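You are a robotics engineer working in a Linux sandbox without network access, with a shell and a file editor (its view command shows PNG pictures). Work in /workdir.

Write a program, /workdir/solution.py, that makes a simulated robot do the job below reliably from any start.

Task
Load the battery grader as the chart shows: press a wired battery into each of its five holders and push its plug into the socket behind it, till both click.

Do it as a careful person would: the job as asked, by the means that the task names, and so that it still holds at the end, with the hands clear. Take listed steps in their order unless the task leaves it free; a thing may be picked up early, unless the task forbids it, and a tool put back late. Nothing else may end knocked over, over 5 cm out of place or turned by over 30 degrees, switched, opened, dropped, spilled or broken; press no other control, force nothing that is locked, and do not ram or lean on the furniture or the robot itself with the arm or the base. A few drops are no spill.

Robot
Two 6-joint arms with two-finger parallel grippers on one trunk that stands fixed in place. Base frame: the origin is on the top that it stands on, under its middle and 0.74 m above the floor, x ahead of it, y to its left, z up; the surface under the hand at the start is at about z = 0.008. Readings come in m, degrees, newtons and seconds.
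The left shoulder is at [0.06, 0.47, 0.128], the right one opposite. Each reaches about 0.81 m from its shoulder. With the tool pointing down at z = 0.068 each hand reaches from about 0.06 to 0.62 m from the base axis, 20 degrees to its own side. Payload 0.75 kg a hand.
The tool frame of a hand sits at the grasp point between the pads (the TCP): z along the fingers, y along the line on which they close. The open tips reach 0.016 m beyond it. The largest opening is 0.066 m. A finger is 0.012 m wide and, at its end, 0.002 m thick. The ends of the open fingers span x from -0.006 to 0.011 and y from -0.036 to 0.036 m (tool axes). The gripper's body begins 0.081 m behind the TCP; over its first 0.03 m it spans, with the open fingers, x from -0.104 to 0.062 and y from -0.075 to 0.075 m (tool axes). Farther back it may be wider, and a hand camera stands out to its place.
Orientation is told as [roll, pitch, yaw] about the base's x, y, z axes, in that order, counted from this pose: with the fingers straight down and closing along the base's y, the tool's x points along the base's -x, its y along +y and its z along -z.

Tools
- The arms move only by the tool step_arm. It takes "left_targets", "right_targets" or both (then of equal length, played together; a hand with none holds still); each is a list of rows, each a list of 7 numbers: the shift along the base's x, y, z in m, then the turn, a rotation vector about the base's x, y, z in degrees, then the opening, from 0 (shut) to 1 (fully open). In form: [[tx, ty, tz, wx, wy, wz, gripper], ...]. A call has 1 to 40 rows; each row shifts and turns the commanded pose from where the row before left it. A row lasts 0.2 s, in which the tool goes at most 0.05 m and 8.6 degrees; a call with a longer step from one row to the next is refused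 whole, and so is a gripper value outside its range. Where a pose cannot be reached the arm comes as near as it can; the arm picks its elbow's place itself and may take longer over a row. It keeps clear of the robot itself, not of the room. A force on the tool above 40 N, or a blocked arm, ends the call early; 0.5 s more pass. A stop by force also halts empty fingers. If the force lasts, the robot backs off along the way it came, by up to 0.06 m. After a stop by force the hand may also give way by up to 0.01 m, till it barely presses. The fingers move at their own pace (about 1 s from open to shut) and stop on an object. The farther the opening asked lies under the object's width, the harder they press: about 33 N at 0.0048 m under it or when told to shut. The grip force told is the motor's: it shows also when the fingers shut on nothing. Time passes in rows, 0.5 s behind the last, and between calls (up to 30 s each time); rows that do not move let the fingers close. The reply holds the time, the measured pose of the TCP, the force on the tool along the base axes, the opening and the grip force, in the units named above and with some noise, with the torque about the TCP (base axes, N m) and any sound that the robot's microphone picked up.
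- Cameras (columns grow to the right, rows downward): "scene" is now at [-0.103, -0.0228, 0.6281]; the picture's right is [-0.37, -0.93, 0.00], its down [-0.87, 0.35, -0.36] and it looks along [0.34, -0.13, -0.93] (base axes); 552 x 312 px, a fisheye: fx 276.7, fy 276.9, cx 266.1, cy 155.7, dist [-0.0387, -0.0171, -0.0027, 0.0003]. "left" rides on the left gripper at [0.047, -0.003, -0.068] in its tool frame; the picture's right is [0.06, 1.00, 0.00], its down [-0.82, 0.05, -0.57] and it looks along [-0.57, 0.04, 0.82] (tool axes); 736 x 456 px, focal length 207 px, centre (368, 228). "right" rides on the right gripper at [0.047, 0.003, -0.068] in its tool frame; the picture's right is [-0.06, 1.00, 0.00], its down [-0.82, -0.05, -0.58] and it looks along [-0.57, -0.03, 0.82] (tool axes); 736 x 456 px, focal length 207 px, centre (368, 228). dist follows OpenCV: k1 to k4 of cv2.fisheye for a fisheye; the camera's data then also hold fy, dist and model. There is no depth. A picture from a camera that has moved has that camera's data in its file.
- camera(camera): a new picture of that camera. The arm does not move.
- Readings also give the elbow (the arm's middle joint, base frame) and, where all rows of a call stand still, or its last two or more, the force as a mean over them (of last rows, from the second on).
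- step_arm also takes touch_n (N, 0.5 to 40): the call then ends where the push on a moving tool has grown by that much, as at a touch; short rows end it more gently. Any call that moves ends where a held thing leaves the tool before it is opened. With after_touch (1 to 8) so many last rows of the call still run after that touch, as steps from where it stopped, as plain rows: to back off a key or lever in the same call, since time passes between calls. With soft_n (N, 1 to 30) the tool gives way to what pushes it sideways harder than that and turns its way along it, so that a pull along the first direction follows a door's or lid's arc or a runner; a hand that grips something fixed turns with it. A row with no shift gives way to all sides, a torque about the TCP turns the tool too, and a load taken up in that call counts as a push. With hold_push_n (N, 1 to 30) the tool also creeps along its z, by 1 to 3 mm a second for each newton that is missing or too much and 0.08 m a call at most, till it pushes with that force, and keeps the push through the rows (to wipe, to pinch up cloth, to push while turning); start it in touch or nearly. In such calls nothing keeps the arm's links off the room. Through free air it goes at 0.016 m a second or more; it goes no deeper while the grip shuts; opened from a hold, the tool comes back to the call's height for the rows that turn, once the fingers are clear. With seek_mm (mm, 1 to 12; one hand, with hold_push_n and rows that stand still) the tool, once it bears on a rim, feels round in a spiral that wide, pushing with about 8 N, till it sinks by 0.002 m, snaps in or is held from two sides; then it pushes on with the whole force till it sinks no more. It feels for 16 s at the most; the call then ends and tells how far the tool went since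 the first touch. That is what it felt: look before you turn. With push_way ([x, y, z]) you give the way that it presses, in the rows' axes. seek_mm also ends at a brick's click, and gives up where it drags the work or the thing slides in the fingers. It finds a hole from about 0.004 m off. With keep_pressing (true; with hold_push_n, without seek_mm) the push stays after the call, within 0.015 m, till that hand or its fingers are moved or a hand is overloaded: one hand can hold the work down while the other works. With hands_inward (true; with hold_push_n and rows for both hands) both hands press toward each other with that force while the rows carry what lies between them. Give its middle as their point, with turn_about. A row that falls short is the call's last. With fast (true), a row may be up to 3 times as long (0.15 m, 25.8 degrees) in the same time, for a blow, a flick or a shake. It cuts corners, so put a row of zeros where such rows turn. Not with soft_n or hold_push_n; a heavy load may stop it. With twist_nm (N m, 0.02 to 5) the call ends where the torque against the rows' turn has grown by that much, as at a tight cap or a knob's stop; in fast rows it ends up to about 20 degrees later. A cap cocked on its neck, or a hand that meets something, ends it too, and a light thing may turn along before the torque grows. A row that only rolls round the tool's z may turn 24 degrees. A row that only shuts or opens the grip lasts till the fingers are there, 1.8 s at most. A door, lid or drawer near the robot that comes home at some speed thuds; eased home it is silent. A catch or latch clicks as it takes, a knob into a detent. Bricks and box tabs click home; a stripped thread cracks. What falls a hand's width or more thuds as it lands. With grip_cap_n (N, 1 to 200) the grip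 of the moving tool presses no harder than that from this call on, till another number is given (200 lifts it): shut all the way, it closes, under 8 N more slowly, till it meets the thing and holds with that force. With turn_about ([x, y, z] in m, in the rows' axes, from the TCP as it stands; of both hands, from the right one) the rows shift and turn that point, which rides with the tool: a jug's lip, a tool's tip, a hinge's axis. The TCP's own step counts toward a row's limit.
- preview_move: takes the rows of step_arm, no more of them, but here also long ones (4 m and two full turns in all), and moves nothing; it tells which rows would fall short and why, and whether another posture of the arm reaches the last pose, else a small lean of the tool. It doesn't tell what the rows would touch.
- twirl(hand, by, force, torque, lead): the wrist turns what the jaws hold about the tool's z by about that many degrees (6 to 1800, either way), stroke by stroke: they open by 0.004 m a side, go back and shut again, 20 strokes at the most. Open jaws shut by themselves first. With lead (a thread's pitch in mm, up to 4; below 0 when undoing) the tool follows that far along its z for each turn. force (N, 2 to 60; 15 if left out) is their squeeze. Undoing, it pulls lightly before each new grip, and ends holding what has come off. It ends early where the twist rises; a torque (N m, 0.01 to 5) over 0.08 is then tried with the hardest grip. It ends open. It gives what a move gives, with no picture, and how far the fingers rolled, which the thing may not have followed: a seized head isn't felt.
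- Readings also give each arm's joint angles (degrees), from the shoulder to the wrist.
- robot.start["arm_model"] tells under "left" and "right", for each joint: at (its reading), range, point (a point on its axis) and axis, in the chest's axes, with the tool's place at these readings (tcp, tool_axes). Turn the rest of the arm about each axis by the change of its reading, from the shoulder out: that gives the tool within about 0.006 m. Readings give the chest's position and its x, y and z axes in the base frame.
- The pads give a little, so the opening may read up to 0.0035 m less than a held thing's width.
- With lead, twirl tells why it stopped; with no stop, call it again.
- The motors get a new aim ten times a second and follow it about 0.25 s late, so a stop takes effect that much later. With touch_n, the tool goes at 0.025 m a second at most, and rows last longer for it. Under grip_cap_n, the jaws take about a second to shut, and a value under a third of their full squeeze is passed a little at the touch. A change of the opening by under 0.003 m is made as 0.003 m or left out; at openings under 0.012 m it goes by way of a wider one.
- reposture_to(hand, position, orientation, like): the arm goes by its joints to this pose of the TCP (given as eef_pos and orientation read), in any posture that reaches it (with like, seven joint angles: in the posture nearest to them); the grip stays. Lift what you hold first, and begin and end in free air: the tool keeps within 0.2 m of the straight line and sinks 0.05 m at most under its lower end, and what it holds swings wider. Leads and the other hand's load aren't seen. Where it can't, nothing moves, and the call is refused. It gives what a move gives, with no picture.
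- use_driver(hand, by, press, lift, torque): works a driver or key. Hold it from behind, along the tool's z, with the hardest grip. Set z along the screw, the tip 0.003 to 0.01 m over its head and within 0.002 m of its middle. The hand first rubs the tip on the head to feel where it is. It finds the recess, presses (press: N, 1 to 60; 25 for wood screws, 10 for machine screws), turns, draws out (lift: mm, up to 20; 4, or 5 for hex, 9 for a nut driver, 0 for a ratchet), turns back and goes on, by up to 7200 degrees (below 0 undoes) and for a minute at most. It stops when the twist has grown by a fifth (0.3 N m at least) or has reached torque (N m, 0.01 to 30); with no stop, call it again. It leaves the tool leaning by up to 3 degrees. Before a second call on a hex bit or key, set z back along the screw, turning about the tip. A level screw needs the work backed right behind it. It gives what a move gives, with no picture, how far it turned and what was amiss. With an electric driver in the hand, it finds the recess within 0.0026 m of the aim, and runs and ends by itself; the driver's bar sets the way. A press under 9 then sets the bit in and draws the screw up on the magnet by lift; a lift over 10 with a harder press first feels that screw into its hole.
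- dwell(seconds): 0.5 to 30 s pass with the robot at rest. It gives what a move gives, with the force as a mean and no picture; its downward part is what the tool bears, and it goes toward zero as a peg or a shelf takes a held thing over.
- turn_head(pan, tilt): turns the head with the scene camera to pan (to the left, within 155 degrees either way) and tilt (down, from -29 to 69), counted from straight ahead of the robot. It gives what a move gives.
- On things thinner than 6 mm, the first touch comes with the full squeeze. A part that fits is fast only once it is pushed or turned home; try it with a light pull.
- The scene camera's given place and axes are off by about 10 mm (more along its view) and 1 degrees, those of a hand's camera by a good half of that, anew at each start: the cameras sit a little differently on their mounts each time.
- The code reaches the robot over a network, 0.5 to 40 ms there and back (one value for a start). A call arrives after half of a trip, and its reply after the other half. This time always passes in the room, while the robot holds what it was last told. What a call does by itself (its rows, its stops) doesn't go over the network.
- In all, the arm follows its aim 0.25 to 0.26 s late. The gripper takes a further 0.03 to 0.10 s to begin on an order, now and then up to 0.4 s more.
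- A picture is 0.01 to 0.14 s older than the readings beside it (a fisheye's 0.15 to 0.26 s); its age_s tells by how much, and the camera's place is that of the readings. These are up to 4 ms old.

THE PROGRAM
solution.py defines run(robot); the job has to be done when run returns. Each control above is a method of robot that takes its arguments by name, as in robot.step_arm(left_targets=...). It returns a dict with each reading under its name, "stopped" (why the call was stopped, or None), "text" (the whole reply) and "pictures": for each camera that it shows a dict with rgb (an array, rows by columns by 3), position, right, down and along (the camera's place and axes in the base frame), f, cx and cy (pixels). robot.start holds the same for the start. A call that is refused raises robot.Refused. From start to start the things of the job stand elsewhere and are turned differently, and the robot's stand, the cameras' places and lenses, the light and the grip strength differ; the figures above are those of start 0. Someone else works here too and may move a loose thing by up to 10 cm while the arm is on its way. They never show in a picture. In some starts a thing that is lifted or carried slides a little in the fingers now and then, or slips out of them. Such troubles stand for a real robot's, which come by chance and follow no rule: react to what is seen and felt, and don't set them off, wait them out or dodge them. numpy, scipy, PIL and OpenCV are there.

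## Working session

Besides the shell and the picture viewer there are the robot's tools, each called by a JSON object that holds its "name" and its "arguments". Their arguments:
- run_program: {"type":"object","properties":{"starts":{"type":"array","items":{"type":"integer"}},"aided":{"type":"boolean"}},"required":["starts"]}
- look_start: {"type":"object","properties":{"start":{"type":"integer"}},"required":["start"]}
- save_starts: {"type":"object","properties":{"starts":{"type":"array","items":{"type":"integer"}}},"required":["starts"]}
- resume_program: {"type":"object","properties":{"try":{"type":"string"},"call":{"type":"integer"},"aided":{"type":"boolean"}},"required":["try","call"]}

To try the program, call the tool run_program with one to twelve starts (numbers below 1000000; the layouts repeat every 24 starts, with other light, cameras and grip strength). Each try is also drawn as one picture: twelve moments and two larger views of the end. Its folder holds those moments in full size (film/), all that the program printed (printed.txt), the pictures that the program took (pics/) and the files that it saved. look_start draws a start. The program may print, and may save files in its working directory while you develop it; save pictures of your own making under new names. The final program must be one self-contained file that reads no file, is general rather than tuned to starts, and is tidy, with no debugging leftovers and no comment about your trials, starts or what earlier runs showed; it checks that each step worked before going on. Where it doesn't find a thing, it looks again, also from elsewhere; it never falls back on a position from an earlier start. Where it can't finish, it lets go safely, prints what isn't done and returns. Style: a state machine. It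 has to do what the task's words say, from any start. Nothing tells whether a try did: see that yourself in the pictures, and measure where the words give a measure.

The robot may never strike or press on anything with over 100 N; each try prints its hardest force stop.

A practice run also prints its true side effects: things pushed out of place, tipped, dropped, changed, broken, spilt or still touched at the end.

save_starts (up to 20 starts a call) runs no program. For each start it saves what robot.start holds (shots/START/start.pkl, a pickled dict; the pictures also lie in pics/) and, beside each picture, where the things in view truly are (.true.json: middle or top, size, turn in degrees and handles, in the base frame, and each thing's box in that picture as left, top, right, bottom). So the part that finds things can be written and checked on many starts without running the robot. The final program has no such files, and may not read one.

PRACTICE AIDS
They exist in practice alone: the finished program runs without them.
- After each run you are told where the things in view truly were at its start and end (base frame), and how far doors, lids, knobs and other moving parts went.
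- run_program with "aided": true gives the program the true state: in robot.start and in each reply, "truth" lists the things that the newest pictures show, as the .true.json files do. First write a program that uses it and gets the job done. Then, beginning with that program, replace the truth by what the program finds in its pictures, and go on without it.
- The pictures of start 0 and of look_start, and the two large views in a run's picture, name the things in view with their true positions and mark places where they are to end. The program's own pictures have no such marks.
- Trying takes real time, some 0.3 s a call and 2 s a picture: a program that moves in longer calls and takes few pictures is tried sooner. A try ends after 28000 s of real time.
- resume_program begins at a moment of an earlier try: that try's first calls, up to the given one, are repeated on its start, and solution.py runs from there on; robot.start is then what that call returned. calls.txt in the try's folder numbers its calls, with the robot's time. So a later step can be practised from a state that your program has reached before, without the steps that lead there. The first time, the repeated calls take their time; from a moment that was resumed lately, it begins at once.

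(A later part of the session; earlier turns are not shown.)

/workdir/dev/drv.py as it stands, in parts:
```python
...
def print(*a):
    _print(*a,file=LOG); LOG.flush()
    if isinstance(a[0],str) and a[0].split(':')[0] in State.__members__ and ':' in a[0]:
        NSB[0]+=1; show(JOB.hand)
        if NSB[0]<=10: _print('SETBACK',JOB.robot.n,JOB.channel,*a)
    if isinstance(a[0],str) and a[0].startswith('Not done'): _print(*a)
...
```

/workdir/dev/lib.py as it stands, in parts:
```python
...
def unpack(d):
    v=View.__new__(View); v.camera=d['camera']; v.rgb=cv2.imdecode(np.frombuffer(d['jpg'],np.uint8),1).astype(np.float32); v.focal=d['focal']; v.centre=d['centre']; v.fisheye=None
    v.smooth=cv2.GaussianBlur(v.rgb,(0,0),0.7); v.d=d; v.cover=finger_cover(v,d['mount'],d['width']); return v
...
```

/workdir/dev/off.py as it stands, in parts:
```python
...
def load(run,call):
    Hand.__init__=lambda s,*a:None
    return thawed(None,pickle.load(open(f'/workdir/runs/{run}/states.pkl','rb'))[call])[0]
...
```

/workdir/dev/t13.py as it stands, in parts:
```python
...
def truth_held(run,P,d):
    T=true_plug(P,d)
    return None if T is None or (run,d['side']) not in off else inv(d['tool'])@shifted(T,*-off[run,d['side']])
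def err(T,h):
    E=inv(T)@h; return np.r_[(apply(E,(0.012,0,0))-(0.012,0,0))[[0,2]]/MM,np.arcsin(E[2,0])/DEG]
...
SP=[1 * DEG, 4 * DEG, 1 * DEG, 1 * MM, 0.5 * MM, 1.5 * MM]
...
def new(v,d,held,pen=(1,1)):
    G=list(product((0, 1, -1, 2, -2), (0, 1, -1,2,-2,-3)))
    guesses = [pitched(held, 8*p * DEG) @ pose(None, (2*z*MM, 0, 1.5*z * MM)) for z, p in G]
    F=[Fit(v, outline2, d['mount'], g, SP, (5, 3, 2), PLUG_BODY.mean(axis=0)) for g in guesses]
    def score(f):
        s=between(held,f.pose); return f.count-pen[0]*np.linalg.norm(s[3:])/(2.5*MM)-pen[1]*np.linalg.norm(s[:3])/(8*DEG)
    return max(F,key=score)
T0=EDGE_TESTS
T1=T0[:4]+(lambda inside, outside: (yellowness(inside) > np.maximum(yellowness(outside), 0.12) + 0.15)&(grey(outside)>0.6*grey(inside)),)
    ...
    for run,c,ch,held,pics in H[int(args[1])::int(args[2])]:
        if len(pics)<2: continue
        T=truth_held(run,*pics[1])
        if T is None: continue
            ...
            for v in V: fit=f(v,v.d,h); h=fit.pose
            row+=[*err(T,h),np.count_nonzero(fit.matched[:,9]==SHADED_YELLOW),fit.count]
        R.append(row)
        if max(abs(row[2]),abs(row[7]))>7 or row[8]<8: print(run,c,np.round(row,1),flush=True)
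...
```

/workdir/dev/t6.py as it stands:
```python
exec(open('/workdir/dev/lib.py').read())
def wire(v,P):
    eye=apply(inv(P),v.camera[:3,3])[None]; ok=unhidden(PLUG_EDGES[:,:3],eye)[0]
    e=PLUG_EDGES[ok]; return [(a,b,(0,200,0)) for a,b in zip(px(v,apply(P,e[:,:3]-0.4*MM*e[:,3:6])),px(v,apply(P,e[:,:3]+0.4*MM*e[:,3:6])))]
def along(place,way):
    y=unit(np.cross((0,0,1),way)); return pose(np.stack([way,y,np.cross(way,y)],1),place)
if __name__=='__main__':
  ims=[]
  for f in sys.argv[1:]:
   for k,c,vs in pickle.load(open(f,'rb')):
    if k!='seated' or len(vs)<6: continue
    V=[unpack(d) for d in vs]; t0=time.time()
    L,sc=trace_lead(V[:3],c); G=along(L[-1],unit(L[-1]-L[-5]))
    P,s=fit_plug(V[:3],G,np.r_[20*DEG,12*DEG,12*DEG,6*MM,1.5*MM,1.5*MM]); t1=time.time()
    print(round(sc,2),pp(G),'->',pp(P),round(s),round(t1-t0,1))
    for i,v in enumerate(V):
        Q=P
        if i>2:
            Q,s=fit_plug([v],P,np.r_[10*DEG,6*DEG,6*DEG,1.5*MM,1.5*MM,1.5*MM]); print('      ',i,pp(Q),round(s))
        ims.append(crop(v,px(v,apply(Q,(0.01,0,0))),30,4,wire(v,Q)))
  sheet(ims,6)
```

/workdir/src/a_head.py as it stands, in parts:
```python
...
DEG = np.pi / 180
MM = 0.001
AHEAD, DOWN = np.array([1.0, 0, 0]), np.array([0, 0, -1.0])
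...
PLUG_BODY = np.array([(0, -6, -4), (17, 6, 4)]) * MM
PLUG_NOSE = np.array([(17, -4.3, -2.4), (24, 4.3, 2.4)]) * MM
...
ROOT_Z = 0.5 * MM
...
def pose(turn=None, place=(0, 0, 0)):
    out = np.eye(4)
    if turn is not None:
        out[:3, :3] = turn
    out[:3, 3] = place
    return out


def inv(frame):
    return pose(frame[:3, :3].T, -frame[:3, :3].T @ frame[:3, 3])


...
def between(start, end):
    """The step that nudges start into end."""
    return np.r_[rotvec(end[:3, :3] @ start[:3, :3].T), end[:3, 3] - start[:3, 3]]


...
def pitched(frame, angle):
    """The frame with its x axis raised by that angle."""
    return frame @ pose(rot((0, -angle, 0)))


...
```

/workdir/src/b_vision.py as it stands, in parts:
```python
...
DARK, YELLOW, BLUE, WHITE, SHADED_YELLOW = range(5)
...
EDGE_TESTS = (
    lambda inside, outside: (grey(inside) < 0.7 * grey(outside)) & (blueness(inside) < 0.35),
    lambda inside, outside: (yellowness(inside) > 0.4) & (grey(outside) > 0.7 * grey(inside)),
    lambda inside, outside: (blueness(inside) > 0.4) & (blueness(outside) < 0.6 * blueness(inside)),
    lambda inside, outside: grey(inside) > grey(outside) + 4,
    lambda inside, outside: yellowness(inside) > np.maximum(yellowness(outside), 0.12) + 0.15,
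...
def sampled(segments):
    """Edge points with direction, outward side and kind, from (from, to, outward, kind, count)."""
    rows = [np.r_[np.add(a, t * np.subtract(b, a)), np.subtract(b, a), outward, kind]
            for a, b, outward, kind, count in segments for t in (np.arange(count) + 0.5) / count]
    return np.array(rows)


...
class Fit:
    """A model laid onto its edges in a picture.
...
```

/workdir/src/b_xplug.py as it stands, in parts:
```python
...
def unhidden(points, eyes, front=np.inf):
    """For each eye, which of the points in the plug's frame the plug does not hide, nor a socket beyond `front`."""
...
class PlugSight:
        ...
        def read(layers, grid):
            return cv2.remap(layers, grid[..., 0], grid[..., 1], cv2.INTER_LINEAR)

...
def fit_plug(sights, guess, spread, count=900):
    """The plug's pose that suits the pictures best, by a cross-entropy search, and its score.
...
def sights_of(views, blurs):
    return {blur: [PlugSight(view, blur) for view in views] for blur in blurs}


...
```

View /tmp/m.png

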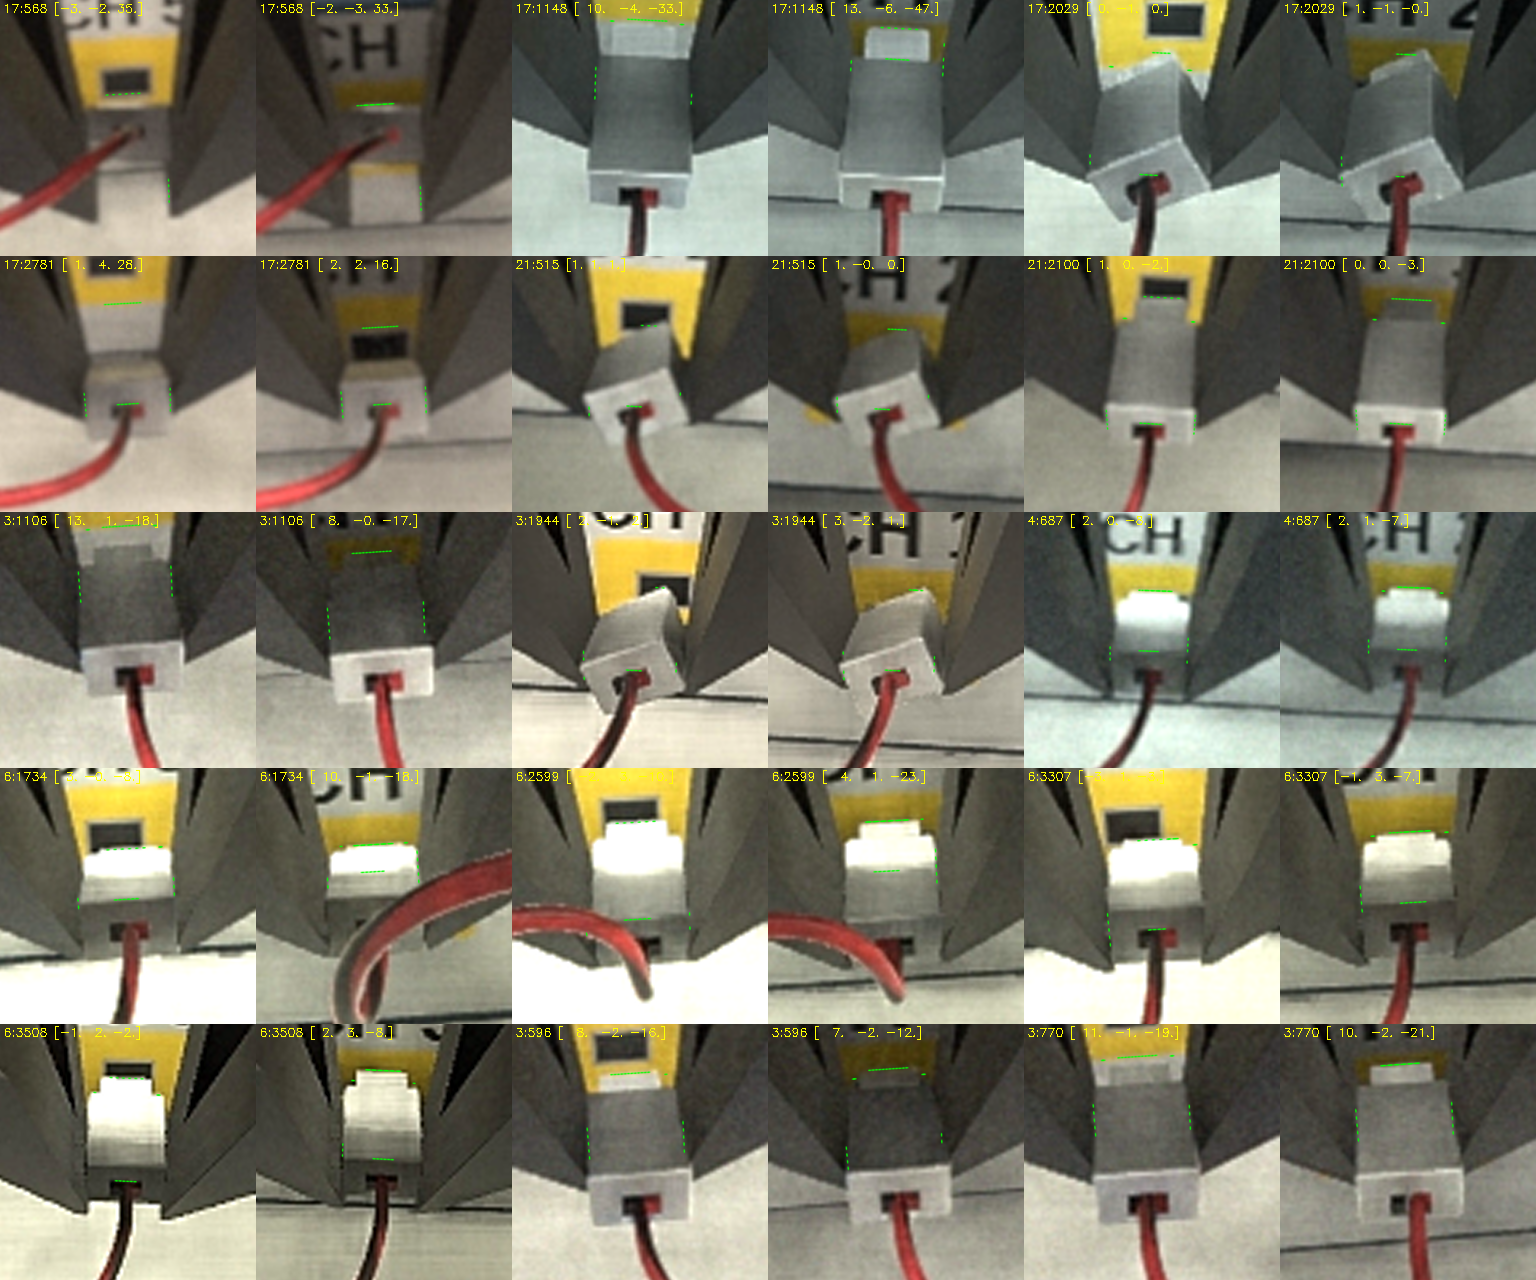

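```bash
cd /workdir; python3 - <<'E'
s=open('dev/t13.py').read()
s=s.replace("T0=EDGE_TESTS",'''def new(v,d,held):
    v.camera=d['tool']@d['mount']
    P,sc=fit_plug(sights_of([v],(2,1.3,0.8)),d['tool']@held,np.r_[1*DEG,14*DEG,1*DEG,3.5*MM,0.4*MM,3.5*MM],400)
    f=Fit(v, outline2, d['mount'], inv(d['tool'])@P, SP, (3, 2), PLUG_BODY.mean(axis=0)); f.sc=sc
    return f
T0=EDGE_TESTS''')
s=s.replace("fit.count]\n","getattr(fit,'sc',fit.count)]\n")
s=s.replace("        if len(pics)<2: continue\n","        if len(pics)<2 or pics[0][1]['width']>0.0116: continue\n")
open('dev/t13.py','w').write(s)
E
python3 - <<'E'
import pickle,numpy as np
H=pickle.load(open('/workdir/dev/held2.pkl','rb'))
import collections
print(collections.Counter((h[0],h[4][0][1]['width']) for h in H))
E
time (python3 dev/t13.py cmp 0 2 > /tmp/a.txt & python3 dev/t13.py cmp 1 2 > /tmp/b.txt; wait); cat /tmp/a.txt /tmp/b.txt
```

```text
Counter({('050_start11', 0.0109): 26, ('050_start3', 0.0109): 26, ('050_start21', 0.0109): 24, ('050_start6', 0.0107): 21, ('050_start17', 0.0108): 16, ('050_start22', 0.0106): 16, ('050_start4', 0.0109): 14, ('050_start13', 0.0108): 12, ('051_start3', 0.0109): 9, ('050_start22', 0.011): 8, ('050_start4', 0.0111): 8, ('050_start13', 0.0109): 6, ('050_start6', 0.011): 5, ('050_start21', 0.0129): 4, ('050_start11', 0.0129): 2, ('050_start3', 0.0129): 2, ('050_start13', 0.0111): 1, ('050_start13', 0.0127): 1, ('050_start13', 0.0126): 1, ('050_start13', 0.0129): 1, ('050_start17', 0.013): 1, ('050_start17', 0.0132): 1, ('050_start17', 0.011): 1, ('050_start21', 0.0125): 1, ('050_start22', 0.0129): 1, ('050_start22', 0.0125): 1, ('050_start4', 0.0125): 1, ('050_start4', 0.0129): 1, ('050_start4', 0.0127): 1, ('050_start6', 0.0095): 1, ('050_start6', 0.013): 1})
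050_start11 912 [ 1.4 -0.9  0.  14.  38.  -0.1 -0.9 -5.6  0.  11.3]
050_start11 1564 [ -1.3   0.5  -0.   14.   37.   -4.1  -2.  -19.    0.   14.5]
050_start11 1887 [  2.2  -2.1  -0.7  14.   38.   -0.   -3.2 -13.5   0.   19.6]
050_start11 2082 [  2.5   0.6   0.   14.   30.    3.6  -2.5 -10.2   0.   10.8]
050_start11 2333 [ -1.3  -0.   -0.2  14.   34.   -0.9  -3.2 -12.6   0.   15.8]
050_start11 2554 [  0.7  -0.3   0.4  14.   37.   -3.9  -1.4 -19.2   0.   12.2]
050_start11 2805 [ -0.9   2.4  -2.6  14.   33.   -3.5  -1.  -25.2   0.   15.5]
050_start11 3195 [ 0.9 -0.2  0.3 14.  38.   0.2 -1.6 -8.1  0.  11.3]
050_start13 595 [ 2.3 -1.1 -0.2 14.  33.   0.  -1.3 -8.9  0.  18.8]
050_start13 1158 [ -0.3   0.3  -0.9  14.   33.    2.1  -3.8 -11.4   0.   18.2]
050_start13 1751 [ 0.9  0.  -1.1 14.  37.   0.7 -4.8 -8.8  0.  14.1]
050_start13 2112 [  2.4  -1.1  -0.7  14.   36.    3.4  -4.1 -10.2   0.   18.7]
050_start13 2348 [  0.5  -1.3  -0.9  14.   38.    0.4  -4.5 -15.1   0.   19.7]
050_start13 2548 [ -0.3  -1.3  -0.1  14.   37.   -3.7  -3.  -19.8   0.   15. ]
050_start13 2786 [ -0.4   1.1  -1.6  14.   33.   -0.3  -3.  -18.5   0.   19.5]
050_start17 393 [  1.8  -1.5  -0.6  14.   38.   -0.8  -2.5 -13.9   0.   21.1]
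050_start17 568 [-1.9 -3.7 35.1 14.  26.  -2.8 -1.9 -3.4  0.   3.1]
050_start17 771 [ 0.3 -1.1 -0.4 14.  34.   0.2 -1.3 -1.6  2.  11.4]
050_start17 1686 [  0.7  -0.9  -1.2  14.   38.   -1.1  -2.4 -13.8   0.   19.6]
050_start17 2781 [  1.1   2.1  16.1  14.   29.   -0.7  -3.1 -11.2   0.   14.9]
050_start17 3164 [  0.8  -1.5  -0.4  14.   37.   -0.1  -4.4 -15.4   0.   13.9]
050_start21 712 [ 0.  -0.  -0.9 14.  30.  -0.7 -1.2 -9.5  0.  11.7]
050_start21 897 [  0.9   0.3  -0.5  14.   30.   -3.4  -5.6 -15.6   0.   22.1]
050_start21 2100 [  4.3  -0.4 -16.3  14.   21.    0.8  -0.1  -1.8  15.   16.3]
050_start22 519 [ 0.6 -0.3 -1.7 14.  30.   2.3 -3.4 -8.4  0.  10.2]
050_start22 700 [ 1.6  1.3  3.6 14.  29.   0.3 -4.4 -5.7  0.  22.6]
050_start22 900 [  1.2  -1.6  -0.9  14.   29.   -0.7  -4.5 -19.1   0.   13.5]
050_start22 2359 [  3.   -0.2   0.   14.   30.    1.3  -1.3 -10.5   0.   12.5]
050_start22 2691 [  2.1   1.4   2.8  14.   30.   -3.7  -6.6 -25.7   0.   16.2]
050_start3 335 [  2.1  -2.2  -0.8  14.   38.    1.1  -3.7 -10.3   0.   19.6]
050_start3 904 [ 1.8  0.  -0.4 14.  38.   2.5 -1.8 -6.3  0.  17. ]
050_start3 1106 [  5.8  -2.8   1.3  14.   25.   -4.   -7.5 -29.9   0.   19.6]
050_start3 1536 [ 0.2  1.  -1.  14.  37.   2.  -2.  -8.   0.  18.2]
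050_start3 1800 [ -0.1  -0.4  -1.9  14.   32.   -0.8  -4.2 -13.7   0.   19.4]
050_start3 2045 [ 1.9 -1.4  0.5 14.  36.   2.1 -3.8 -9.4  0.  17.5]
050_start3 2279 [ -1.    1.8  -1.6  14.   33.   -1.4  -2.  -18.3   0.   21.1]
050_start3 2533 [ -3.2   3.6  -0.6  14.   24.    1.2  -2.1 -13.4   0.   21.4]
050_start3 2841 [  1.5   1.   -0.4  14.   35.    0.5  -0.9 -12.1   0.   20. ]
050_start3 3022 [ 0.8 -0.2 -1.1 14.  38.   1.5 -2.6 -9.1  0.  20.2]
050_start3 3214 [  0.3   1.2  -1.5  14.   33.    3.4  -4.8 -14.5   0.   16.2]
050_start4 494 [ 2.1 -0.1 -0.5 14.  35.   0.4 -0.7 -7.3  0.  13.8]
050_start4 687 [ -2.4   3.4  -8.7  14.   31.   -1.4  -2.4 -17.4   0.    8.8]
050_start4 904 [-0.2  0.9 -0.1 14.  34.  -1.6  0.1 -8.1  0.  13.4]
050_start4 1302 [ 1.2 -0.6  0.4 14.  38.  -8.2  0.8 -7.7  0.  15.8]
050_start4 1840 [ -2.2   2.1  -1.   14.   33.   -0.3  -2.3 -14.7   0.   16.3]
050_start4 2158 [ 0.3 -0.  -0.8 14.  36.   1.3 -2.9 13.3 12.  10.6]
050_start4 2620 [-0.1  0.4 -0.3 14.  36.  -4.  -2.  -7.   0.  11.7]
050_start4 2917 [ -1.7   1.6  -1.3  14.   34.   -5.3   1.2 -14.8   0.   18.2]
050_start4 3168 [ 0.5  0.4 -0.5 14.  36.  -0.5 -1.1 -9.9  0.  15.5]
050_start4 3353 [  0.   -0.2  -0.9  14.   36.   -0.2  -2.3 -10.8   0.   12.3]
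050_start6 796 [ -0.6   1.   -1.3  14.   35.   -1.9   0.  -10.7   0.   22.1]
050_start6 985 [ -0.6   2.4  -1.3  14.   34.    0.4  -1.2 -12.5   0.   25.8]
050_start6 1136 [ -1.8   2.   -2.2  14.   30.   -2.6  -1.4 -19.    0.   23.8]
050_start6 1291 [ 0.3  0.1  0.1 14.  36.   3.4 -3.7 -7.4  0.  24.1]
050_start6 2197 [ -1.1   2.8  -2.2  14.   33.   -4.2   0.8 -21.6   0.   21.7]
050_start6 2430 [  1.3   1.2  -0.3  14.   36.    1.5  -1.3 -10.5   0.   20.2]
050_start6 3149 [ -0.2   2.4  -1.1  14.   35.   -0.   -0.6 -13.7   0.   24.7]
050_start6 3307 [ -3.8   2.7  -1.9  14.   27.    4.5  -4.6 -12.4   0.   17.1]
050_start6 3508 [  0.3   6.5 -19.7  14.   33.    0.1  -4.2 -28.2   0.   18.6]
051_start3 442 [ 1.2 -1.5  0.  14.  36.   4.3 -4.  -5.7  0.  20.1]
051_start3 596 [  5.5  -2.   -6.1  14.   17.   -3.3  -9.5 -29.8   0.   17.3]
051_start3 770 [  6.4  -0.8 -14.6  14.   31.    0.8   0.3  -1.2  12.   19.9]
99
[[ -3.8  -3.7 -19.7  11.   17.   -8.2  -9.5 -29.9   0.    3.1]
 [ -3.1  -2.2 -14.7  14.   22.   -4.3  -6.7 -28.3   0.   10.1]
 [ -1.1  -1.5  -1.7  14.   28.6  -3.4  -4.4 -19.    0.   11.6]
 [  0.6   0.   -0.7  14.   34.    0.   -1.3  -7.7   0.   17.5]
 [  2.4   2.    0.4  14.   38.    2.4   1.1  -0.5  16.   22.8]
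 [  5.5   3.5   4.1  14.   38.    3.7   1.6   0.1  16.   27.9]
 [  6.4   6.5  35.1  14.   38.    4.5   2.8  13.3  16.   30.2]]
050_start11 626 [ 2.5  0.7 -0.8 14.  29.   0.1 -1.9 -3.6  0.  11.8]
050_start11 826 [ -0.9  -0.3  -0.3  14.   37.   -2.9  -2.7 -17.6   0.   21.3]
050_start11 2205 [ 2.3  0.9 -0.8 14.  33.   4.5 -2.4 -7.6  0.  21. ]
050_start11 2655 [  2.2  -0.5  -0.3  14.   38.   -1.5  -1.1 -17.3   0.   13.1]
050_start11 2917 [  1.6  -0.8  -1.   14.   36.    1.9  -3.2 -10.6   0.   18.2]
050_start11 3076 [ -0.8  -0.4  -0.   14.   36.   -5.5  -2.8 -18.    0.   14.8]
050_start11 3283 [  2.3  -0.4   0.4  14.   36.    1.4  -3.5 -15.8   0.   11. ]
050_start13 693 [  2.8  -1.8   0.5  14.   38.   -0.4  -3.  -15.1   0.   19.2]
050_start13 848 [-0.4 -0.2 -0.3 14.  34.   0.5 -3.2 -9.9  0.  18.8]
050_start13 1010 [ -1.1  -1.   -0.9  14.   33.    0.2  -5.  -12.8   0.   21.3]
050_start13 1383 [  0.5  -0.5  -0.9  14.   31.    1.4  -4.2 -13.5   0.   19.8]
050_start13 1645 [ -0.4  -1.6  -0.1  14.   36.   -1.7  -4.3 -16.    0.   17.9]
050_start13 1906 [  0.4   0.4  -1.   14.   36.    1.5  -2.6 -10.7   0.   16.1]
050_start13 2244 [  2.   -0.8  -0.   14.   35.    0.1  -3.2 -16.3   0.   21. ]
050_start13 2983 [ 2.8 -1.7 -0.1 14.  36.   4.6 -5.3 -9.8  0.  17.9]
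050_start13 3166 [ -2.6   0.   -1.8  14.   30.   -1.2  -6.3 -20.4   0.    4. ]
050_start17 656 [ -0.7  -0.4  -0.4  14.   38.   -1.1  -3.7 -15.6   0.   12.8]
050_start17 1148 [  6.   -3.3 -21.6   0.   16.   -0.1  -0.6  -2.4   4.   34. ]
050_start17 1518 [ 1.1 -1.8 -0.8 14.  38.   1.5 -3.7 -8.7  0.  16. ]
050_start17 2869 [  1.6  -2.1  -0.7  14.   36.    0.5  -4.6 -15.1   0.   16.5]
050_start17 3058 [  1.7  -1.3  -0.4  14.   37.   -6.7   0.7 -18.8   0.   21.3]
050_start21 411 [ 0.7  0.1 -1.7 14.  30.  -1.3 -0.1 -9.6  0.  11.7]
050_start21 612 [ -0.1   0.3  -1.3  14.   30.   -4.7  -5.4 -17.8   0.   19.9]
050_start21 1238 [-0.9  1.5 -1.9 14.  30.   2.  -1.8 -6.5  0.  20.6]
050_start21 2671 [  0.7   0.4  -1.8  14.   30.    1.7  -2.9 -10.2   0.   16.5]
050_start21 2884 [ 2.2 -1.1  0.1 14.  30.   2.9 -3.2 -7.1  0.  11.4]
050_start22 1505 [  2.2  -0.   -0.2  14.   30.    0.9  -2.4 -14.8   0.   17. ]
050_start22 2035 [ 1.3  0.3 -1.3 14.  30.   2.7 -3.2 -9.7  0.  14.6]
050_start3 435 [ 1.  -1.6 -1.  14.  36.  -1.2 -1.7 -7.1  0.  17. ]
050_start3 655 [  0.7  -0.8  -0.6  14.   35.   -1.8  -1.7 -11.4   0.   14.6]
050_start3 801 [  0.5   1.1  -1.3  14.   36.    4.5  -4.2 -10.9   0.   19.2]
050_start3 1000 [  2.6  -0.3  -0.6  14.   38.    3.1  -3.8 -13.7   0.   22.7]
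050_start3 1160 [  2.9   0.3   0.   14.   38.    3.1  -3.4 -15.4   0.   12.8]
050_start3 2167 [ 1.6 -0.8  0.2 14.  38.   2.9 -3.9 -9.6  0.  15. ]
050_start3 2423 [  0.3   1.   -0.3  14.   38.    2.3  -3.5 -13.7   0.   16.7]
050_start3 2680 [ -0.5   1.7  -1.9  14.   33.   -0.5  -2.2 -17.4   0.   21.6]
050_start3 2929 [  1.7  -1.6  -1.1  14.   37.    2.1  -5.3 -15.2   0.   17. ]
050_start3 3112 [ -2.2   2.5  -0.3  14.   25.   -2.2  -0.5 -13.3   0.   23. ]
050_start3 3320 [ 3.1 -0.1 -0.4 14.  37.   2.1 -3.9 -8.6  0.  12.5]
050_start4 790 [ 2.4  0.   0.1 14.  37.   2.2 -1.5 -7.7  0.   9.2]
050_start4 1002 [ 1.7 -0.8  0.2 14.  38.  -0.6  0.2 -1.8  2.   9.9]
050_start4 1185 [  1.8  -1.5   0.5  14.   37.    2.3  -4.4 -10.1   0.   14.2]
050_start4 1465 [-0.3  0.4 -1.7 14.  37.   0.  -1.1 -7.4  0.   9.9]
050_start4 1711 [ 0.3  0.1  0.5 14.  31.   1.8 -2.2 -5.5  0.  12.6]
050_start4 1987 [-0.4 -0.1 -1.  14.  36.   1.9 -2.9 -6.2  0.  10.9]
050_start4 2533 [-1.2  1.8 -1.3 14.  30.   3.  -2.1 -6.4  0.  17.1]
050_start4 3044 [ 0.8 -0.  -0.3 14.  38.   0.6 -1.3 -6.6  0.   9. ]
050_start4 3257 [-0.5  0.5 -0.7 14.  35.   3.3 -3.5 -7.9  0.  15.7]
050_start6 711 [-0.5  1.3  0.1 14.  36.  -2.9  1.3 -8.3  0.  23.5]
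050_start6 891 [ 0.7  1.1 -0.1 14.  38.   0.1 -0.6 -9.1  0.  23.1]
050_start6 1553 [ 2.9 -0.   0.1 14.  36.   4.4 -3.1 -8.8  0.  18.7]
050_start6 1881 [ 0.2  0.1  0.1 14.  36.   2.1 -2.6 -8.   0.  17.5]
050_start6 2085 [ 0.4  2.  -0.5 14.  33.   2.8 -2.  -9.4  0.  22.6]
050_start6 2286 [  0.5   1.8  -0.5  14.   36.    1.2  -1.4 -11.4   0.   22.7]
050_start6 2599 [ -0.5   0.3  -1.6  14.   30.   -5.4  -0.4 -15.9   0.   14.4]
050_start6 2822 [ -0.1   2.1  -0.9  14.   34.   -2.6   1.2 -13.5   0.   21.6]
050_start6 3048 [ -0.4   2.7  -2.   14.   33.   -2.6   0.5 -19.4   0.   19.1]
050_start6 3422 [ 0.3  0.6 -1.  14.  36.   3.6 -2.5 -6.3  0.  19.8]
051_start3 826 [  0.2   2.3   3.5  14.   30.   -4.7  -7.4 -29.1   0.   19.9]
051_start3 1017 [  1.7   0.8   0.9  14.   30.   -1.7  -7.1 -21.    0.   18.6]
93
[[ -2.8  -3.3 -21.6   0.   16.   -6.7  -7.4 -29.1   0.    1.7]
 [ -2.6  -1.9  -2.6  12.9  25.8  -5.4  -6.4 -20.5   0.    8.2]
 [ -0.9  -1.4  -1.8  14.   30.   -2.6  -4.3 -17.1   0.   10.3]
 [  0.7  -0.   -0.7  14.   34.    0.8  -1.7  -7.7   0.   17.5]
 [  2.5   1.9   0.1  14.   38.    3.1   1.1  -0.5  16.   22.7]
 [  2.9   2.7   0.6  14.   38.    4.5   2.5   0.1  16.   24.3]
 [  6.    3.3   3.5  14.   38.    4.6   3.1   1.2  16.   34. ]]
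real	2m2.179s
user	3m51.797s
sys	0m4.214s
```

```bash
cd /workdir; cat > /tmp/st.py <<'E'
import re,glob,numpy as np,collections
C=collections.defaultdict(list)
for f in sorted(glob.glob('/workdir/runs/05*/log.txt')):
    for m in re.finditer(r'pregrasp \[([^\]]*)\] \[([^\]]*)\] (\d+) \[([^\]]*)\] \[([^\]]*)\]\n(?:.*stopped.*\n)*    width ([\d.]+)',open(f).read()):
        a=tuple(abs(int(float(x))) for x in m.group(4).split()); w=float(m.group(6))
        C[a].append('D' if w>0.0118 else 'M' if w<0.0102 else '.')
        if w>0.0118 or w<0.0102: print(f.split('/')[-2],*m.groups())
for k in sorted(C): print(k,''.join(sorted(C[k])))
E
python3 /tmp/st.py
```

```text
050_start11 147.5 -89.7  67.1 24.8  2.9 70.7 44 -28.  30. -12.  9.  0. -3. 0.0
050_start11 127.9   3.9  66.3 -21.9   3.8 -31.1 32  0. 30. 24.  9.  0. -3. 0.0129
050_start11 128.2 136.8  65.3 -11.7   1.  -24.5 33  0. 30. 24.  9.   0.  -4.5 0.0129
050_start13 110.6  36.7  19.8 -60.7  19.9  36.4 55 15. 38. 12. 7. 0. 0. 0.0
050_start13 110.2  36.3  20.3 -60.6  20.7  35.6 53 15. 38. 12. 7. 0. 0. 0.0
050_start13 125.5 -70.5  64.7 12.9 -2.1 21.4 39   0.  30. -24.  9.   0.  -4.5 0.0127
050_start13 128.3 -70.2  65.2  0.9 -0.1 18.5 35   0.  30. -12.  9.   0.  -1.5 0.0126
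050_start13 133.3   4.2  66.  -11.4   3.7 -24.8 31  0. 30. 24.  7.   0.  -4.5 0.0129
050_start17  97.5 165.7  12.  10.8  2.8 -5.7 23  0. 30.  0.  9.   0.  -1.5 0.0009
050_start17 121.8  70.   65.8 -12.4   2.  -23.4 37  0. 30. 24.  9.  0. -3. 0.013
050_start17 130.7  71.   64.7 -15.8  -7.9 -27.3 15  0. 30. 24.  9.  0. -3. 0.0132
050_start21 161.3  74.7  65.2  -2.2 -10.8 -33.4 29  0. 30. 24.  9.  0. -3. 0.0129
050_start21 123.7 134.1  66.  -15.7  -1.5 -31.8 38  0. 30. 24.  9.  0. -3. 0.0129
050_start21 129.  -70.7  65.8 10.6  1.2 31.  48   0.  30. -24.  9.  0. -3. 0.0129
050_start21 123.7 138.3  66.4  -8.9   1.9 -32.4 42  0. 30. 24.  9.  0. -3. 0.0125
050_start21 124.2 -68.6  67.2  9.   3.3 29.4 43   0.  30. -24.  9.   0.  -4.5 0.0129
050_start22 127.  136.7  66.1  -6.4   3.9 -23.7 38  0. 30. 24.  9.   0.  -4.5 0.0129
050_start22 131.  -68.2  66.  15.8  1.3 31.1 38   0.  30. -24.  9.  0. -3. 0.0125
050_start3 133.   71.3  65.2 -10.1   0.7 -30.2 36  0. 30. 24.  9.  0. -3. 0.0129
050_start3 125.9 136.5  66.3 -11.4  -1.9 -28.5 33  0. 30. 24.  9.   0.  -4.5 0.0129
050_start4 129.   66.8  64.5 -10.   -2.  -14.7 31  0. 30. 12.  9.   0.  -1.5 0.0125
050_start4 129.1  66.2  65.1 -17.1  -4.5 -31.  21  0. 30. 24.  9.  0. -3. 0.013
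050_start4 128.3 -70.5  65.1  8.5  0.  25.2 32   0.  30. -24.  9.   0.  -4.5 0.0127
050_start6 132.8  50.5  69.6  -7.6   9.7 -49.6 39 15. 30. 12.  7.  0. -3. 0.0
050_start6 122.5 -58.1  65.4 24.8  5.6  8.5 31   0.  30. -12.  9.   0.  -4.5 0.0123
050_start6 125.5   3.4  66.6 -22.9   5.3 -27.2 29  0. 30. 24.  9.   0.  -4.5 0.013
(0, 22, 0) ........
(0, 30, 0) ...................................................................................................M
(0, 30, 12) ..........................DDD
(0, 30, 24) ...DDDDDDDDDDDDDDDDDD
(0, 38, 0) .
(15, 22, 0) .....
(15, 22, 12) .
(15, 30, 0) .....................
(15, 30, 12) ....M
(15, 38, 12) MM
(15, 45, 24) .
(28, 22, 0) ........
(28, 22, 12) .
(28, 22, 24) .
(28, 30, 0) ............
(28, 30, 12) ..M
(28, 30, 24) .
```

```bash
cd /workdir; cat >> dev/t13.py <<'E'
def mk(rear,shoulder,root,ends=0):
    def outline(eye):
        (long, wide, high), corner = PLUG_BODY[1], PLUG_NOSE[1]
        if shoulder and not unhidden(corner[None] * (1, 0, 1), eye[None]).all():
            corner = np.array([long, corner[1], high])
        tip = corner * (1, -0.75, 1), corner * (1, 0.75, 1), DOWN
        S = [(*tip, SHADED_YELLOW, 14), (*tip, DARK, 8), ((0, -1.6 * MM, ROOT_Z), (0, 1.6 * MM, ROOT_Z), -DOWN, DARK, root)]
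        for side in (1, -1):
            S += [((0, side * wide, -0.4 * high), (0, side * wide, 0.8 * high), (0, side, 0), WHITE, 5)]
            if shoulder: S+=[((long, side * 0.83 * wide, high), (long, side * 0.89 * wide, high), DOWN, SHADED_YELLOW, shoulder)]
            if rear: S+=[((0,-0.75*wide,high),(0,0.75*wide,high),side*DOWN,DARK,rear)]
            if ends: S+=[((0,side*2.5*MM,ROOT_Z-0.7*MM),(0,side*2.5*MM,ROOT_Z-1.5*MM),(0,side,0),DARK,ends)]
        return sampled(S)
    return outline
def variant(outline,S,Ps,pen):
    def f(v,d,held):
        F=[Fit(v, outline, d['mount'], pitched(held, p * DEG) @ pose(None, (x*MM, 0, z * MM)), SP, (5, 3, 2), PLUG_BODY.mean(axis=0)) for (x,z),p in product(S,Ps)]
        def score(f):
            s=between(held,f.pose); return f.count-pen*(np.linalg.norm(s[3:])/(2.5*MM)+np.linalg.norm(s[:3])/(8*DEG))
        return max(F,key=score)
    return f
S1=((0,0),(2,1.5),(-2,-1.5),(4,3),(-4,-3),(-7,-3)); P1=(0,8,-8,16,-16,-24)
VAR={'old':old,'a':variant(mk(0,2,6),S1,P1,1),'b':variant(mk(5,2,6),S1,P1,1),'c':variant(mk(5,2,6,3),S1,P1,1),'d':variant(mk(5,2,6,3),S1,P1,2),'e':variant(mk(0,2,6,3),S1,P1,1.5)}
if args and args[0]=='var':
  for name in args[1:]:
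    R=[]; bad=[]; EDGE_TESTS=T1
    for run,c,ch,held,pics in H:
        if len(pics)<2 or pics[0][1]['width']>0.0116: continue
        T=truth_held(run,*pics[1])
        if T is None: continue
        h=held
        for P,d in pics[:2]: fit=VAR[name](unpack(d),d,h); h=fit.pose
        e=err(T,h); n=np.count_nonzero(fit.matched[:,9]==SHADED_YELLOW); R.append(e)
        if abs(e[2])>6 or n<8: bad.append('%s:%d(%d,%d)'%(run[9:],c,e[2],n))
    print(name,np.percentile(np.abs(R),[50,90],axis=0).round(1).ravel(),len(bad),*bad,flush=True)
E
time (python3 dev/t13.py var old a b > /tmp/a.txt & python3 dev/t13.py var c d e > /tmp/b.txt; wait); cat /tmp/a.txt /tmp/b.txt
```

```text
old [1.1 0.8 0.8 2.6 2.1 2.1] 10 17:568(35,14) 17:1148(-21,0) 17:2781(16,13) 21:2100(-16,14) 22:2153(-17,13) 4:609(0,7) 4:687(-8,14) 6:1734(-7,14) 6:3508(-19,14) 3:770(-14,14)
a [1.2 0.8 0.9 2.8 2.  2.5] 12 13:2548(-6,14) 17:568(32,14) 17:1148(-46,0) 17:2781(16,14) 3:1106(-17,14) 4:494(-6,16) 4:687(-7,18) 6:1734(-17,18) 6:2599(-23,15) 6:3307(-7,18) 6:3508(-7,18) 3:770(-20,14)
b [1.2 0.9 0.8 2.7 1.9 2. ] 8 17:568(25,14) 17:1148(-35,0) 17:2781(15,12) 17:3164(-7,18) 3:1106(-17,14) 6:1734(-17,18) 6:3307(-7,18) 6:3508(-10,16)
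c [1.4 0.8 0.6 2.8 2.1 1.9] 6 17:568(25,14) 17:1148(-35,0) 17:2781(15,13) 4:687(-8,18) 6:1734(-17,18) 6:3307(-6,18)
d [1.3 0.8 0.6 2.7 2.1 1.7] 5 17:568(32,14) 17:1148(-1,4) 17:2781(15,13) 6:1734(-7,18) 6:3307(-6,18)
e [1.3 0.8 0.6 2.7 2.  2. ] 6 17:568(32,14) 17:1148(0,4) 17:2781(15,13) 4:687(-7,18) 6:1734(-7,18) 6:3307(-6,18)
real	5m56.736s
user	9m51.213s
sys	0m9.261s
```

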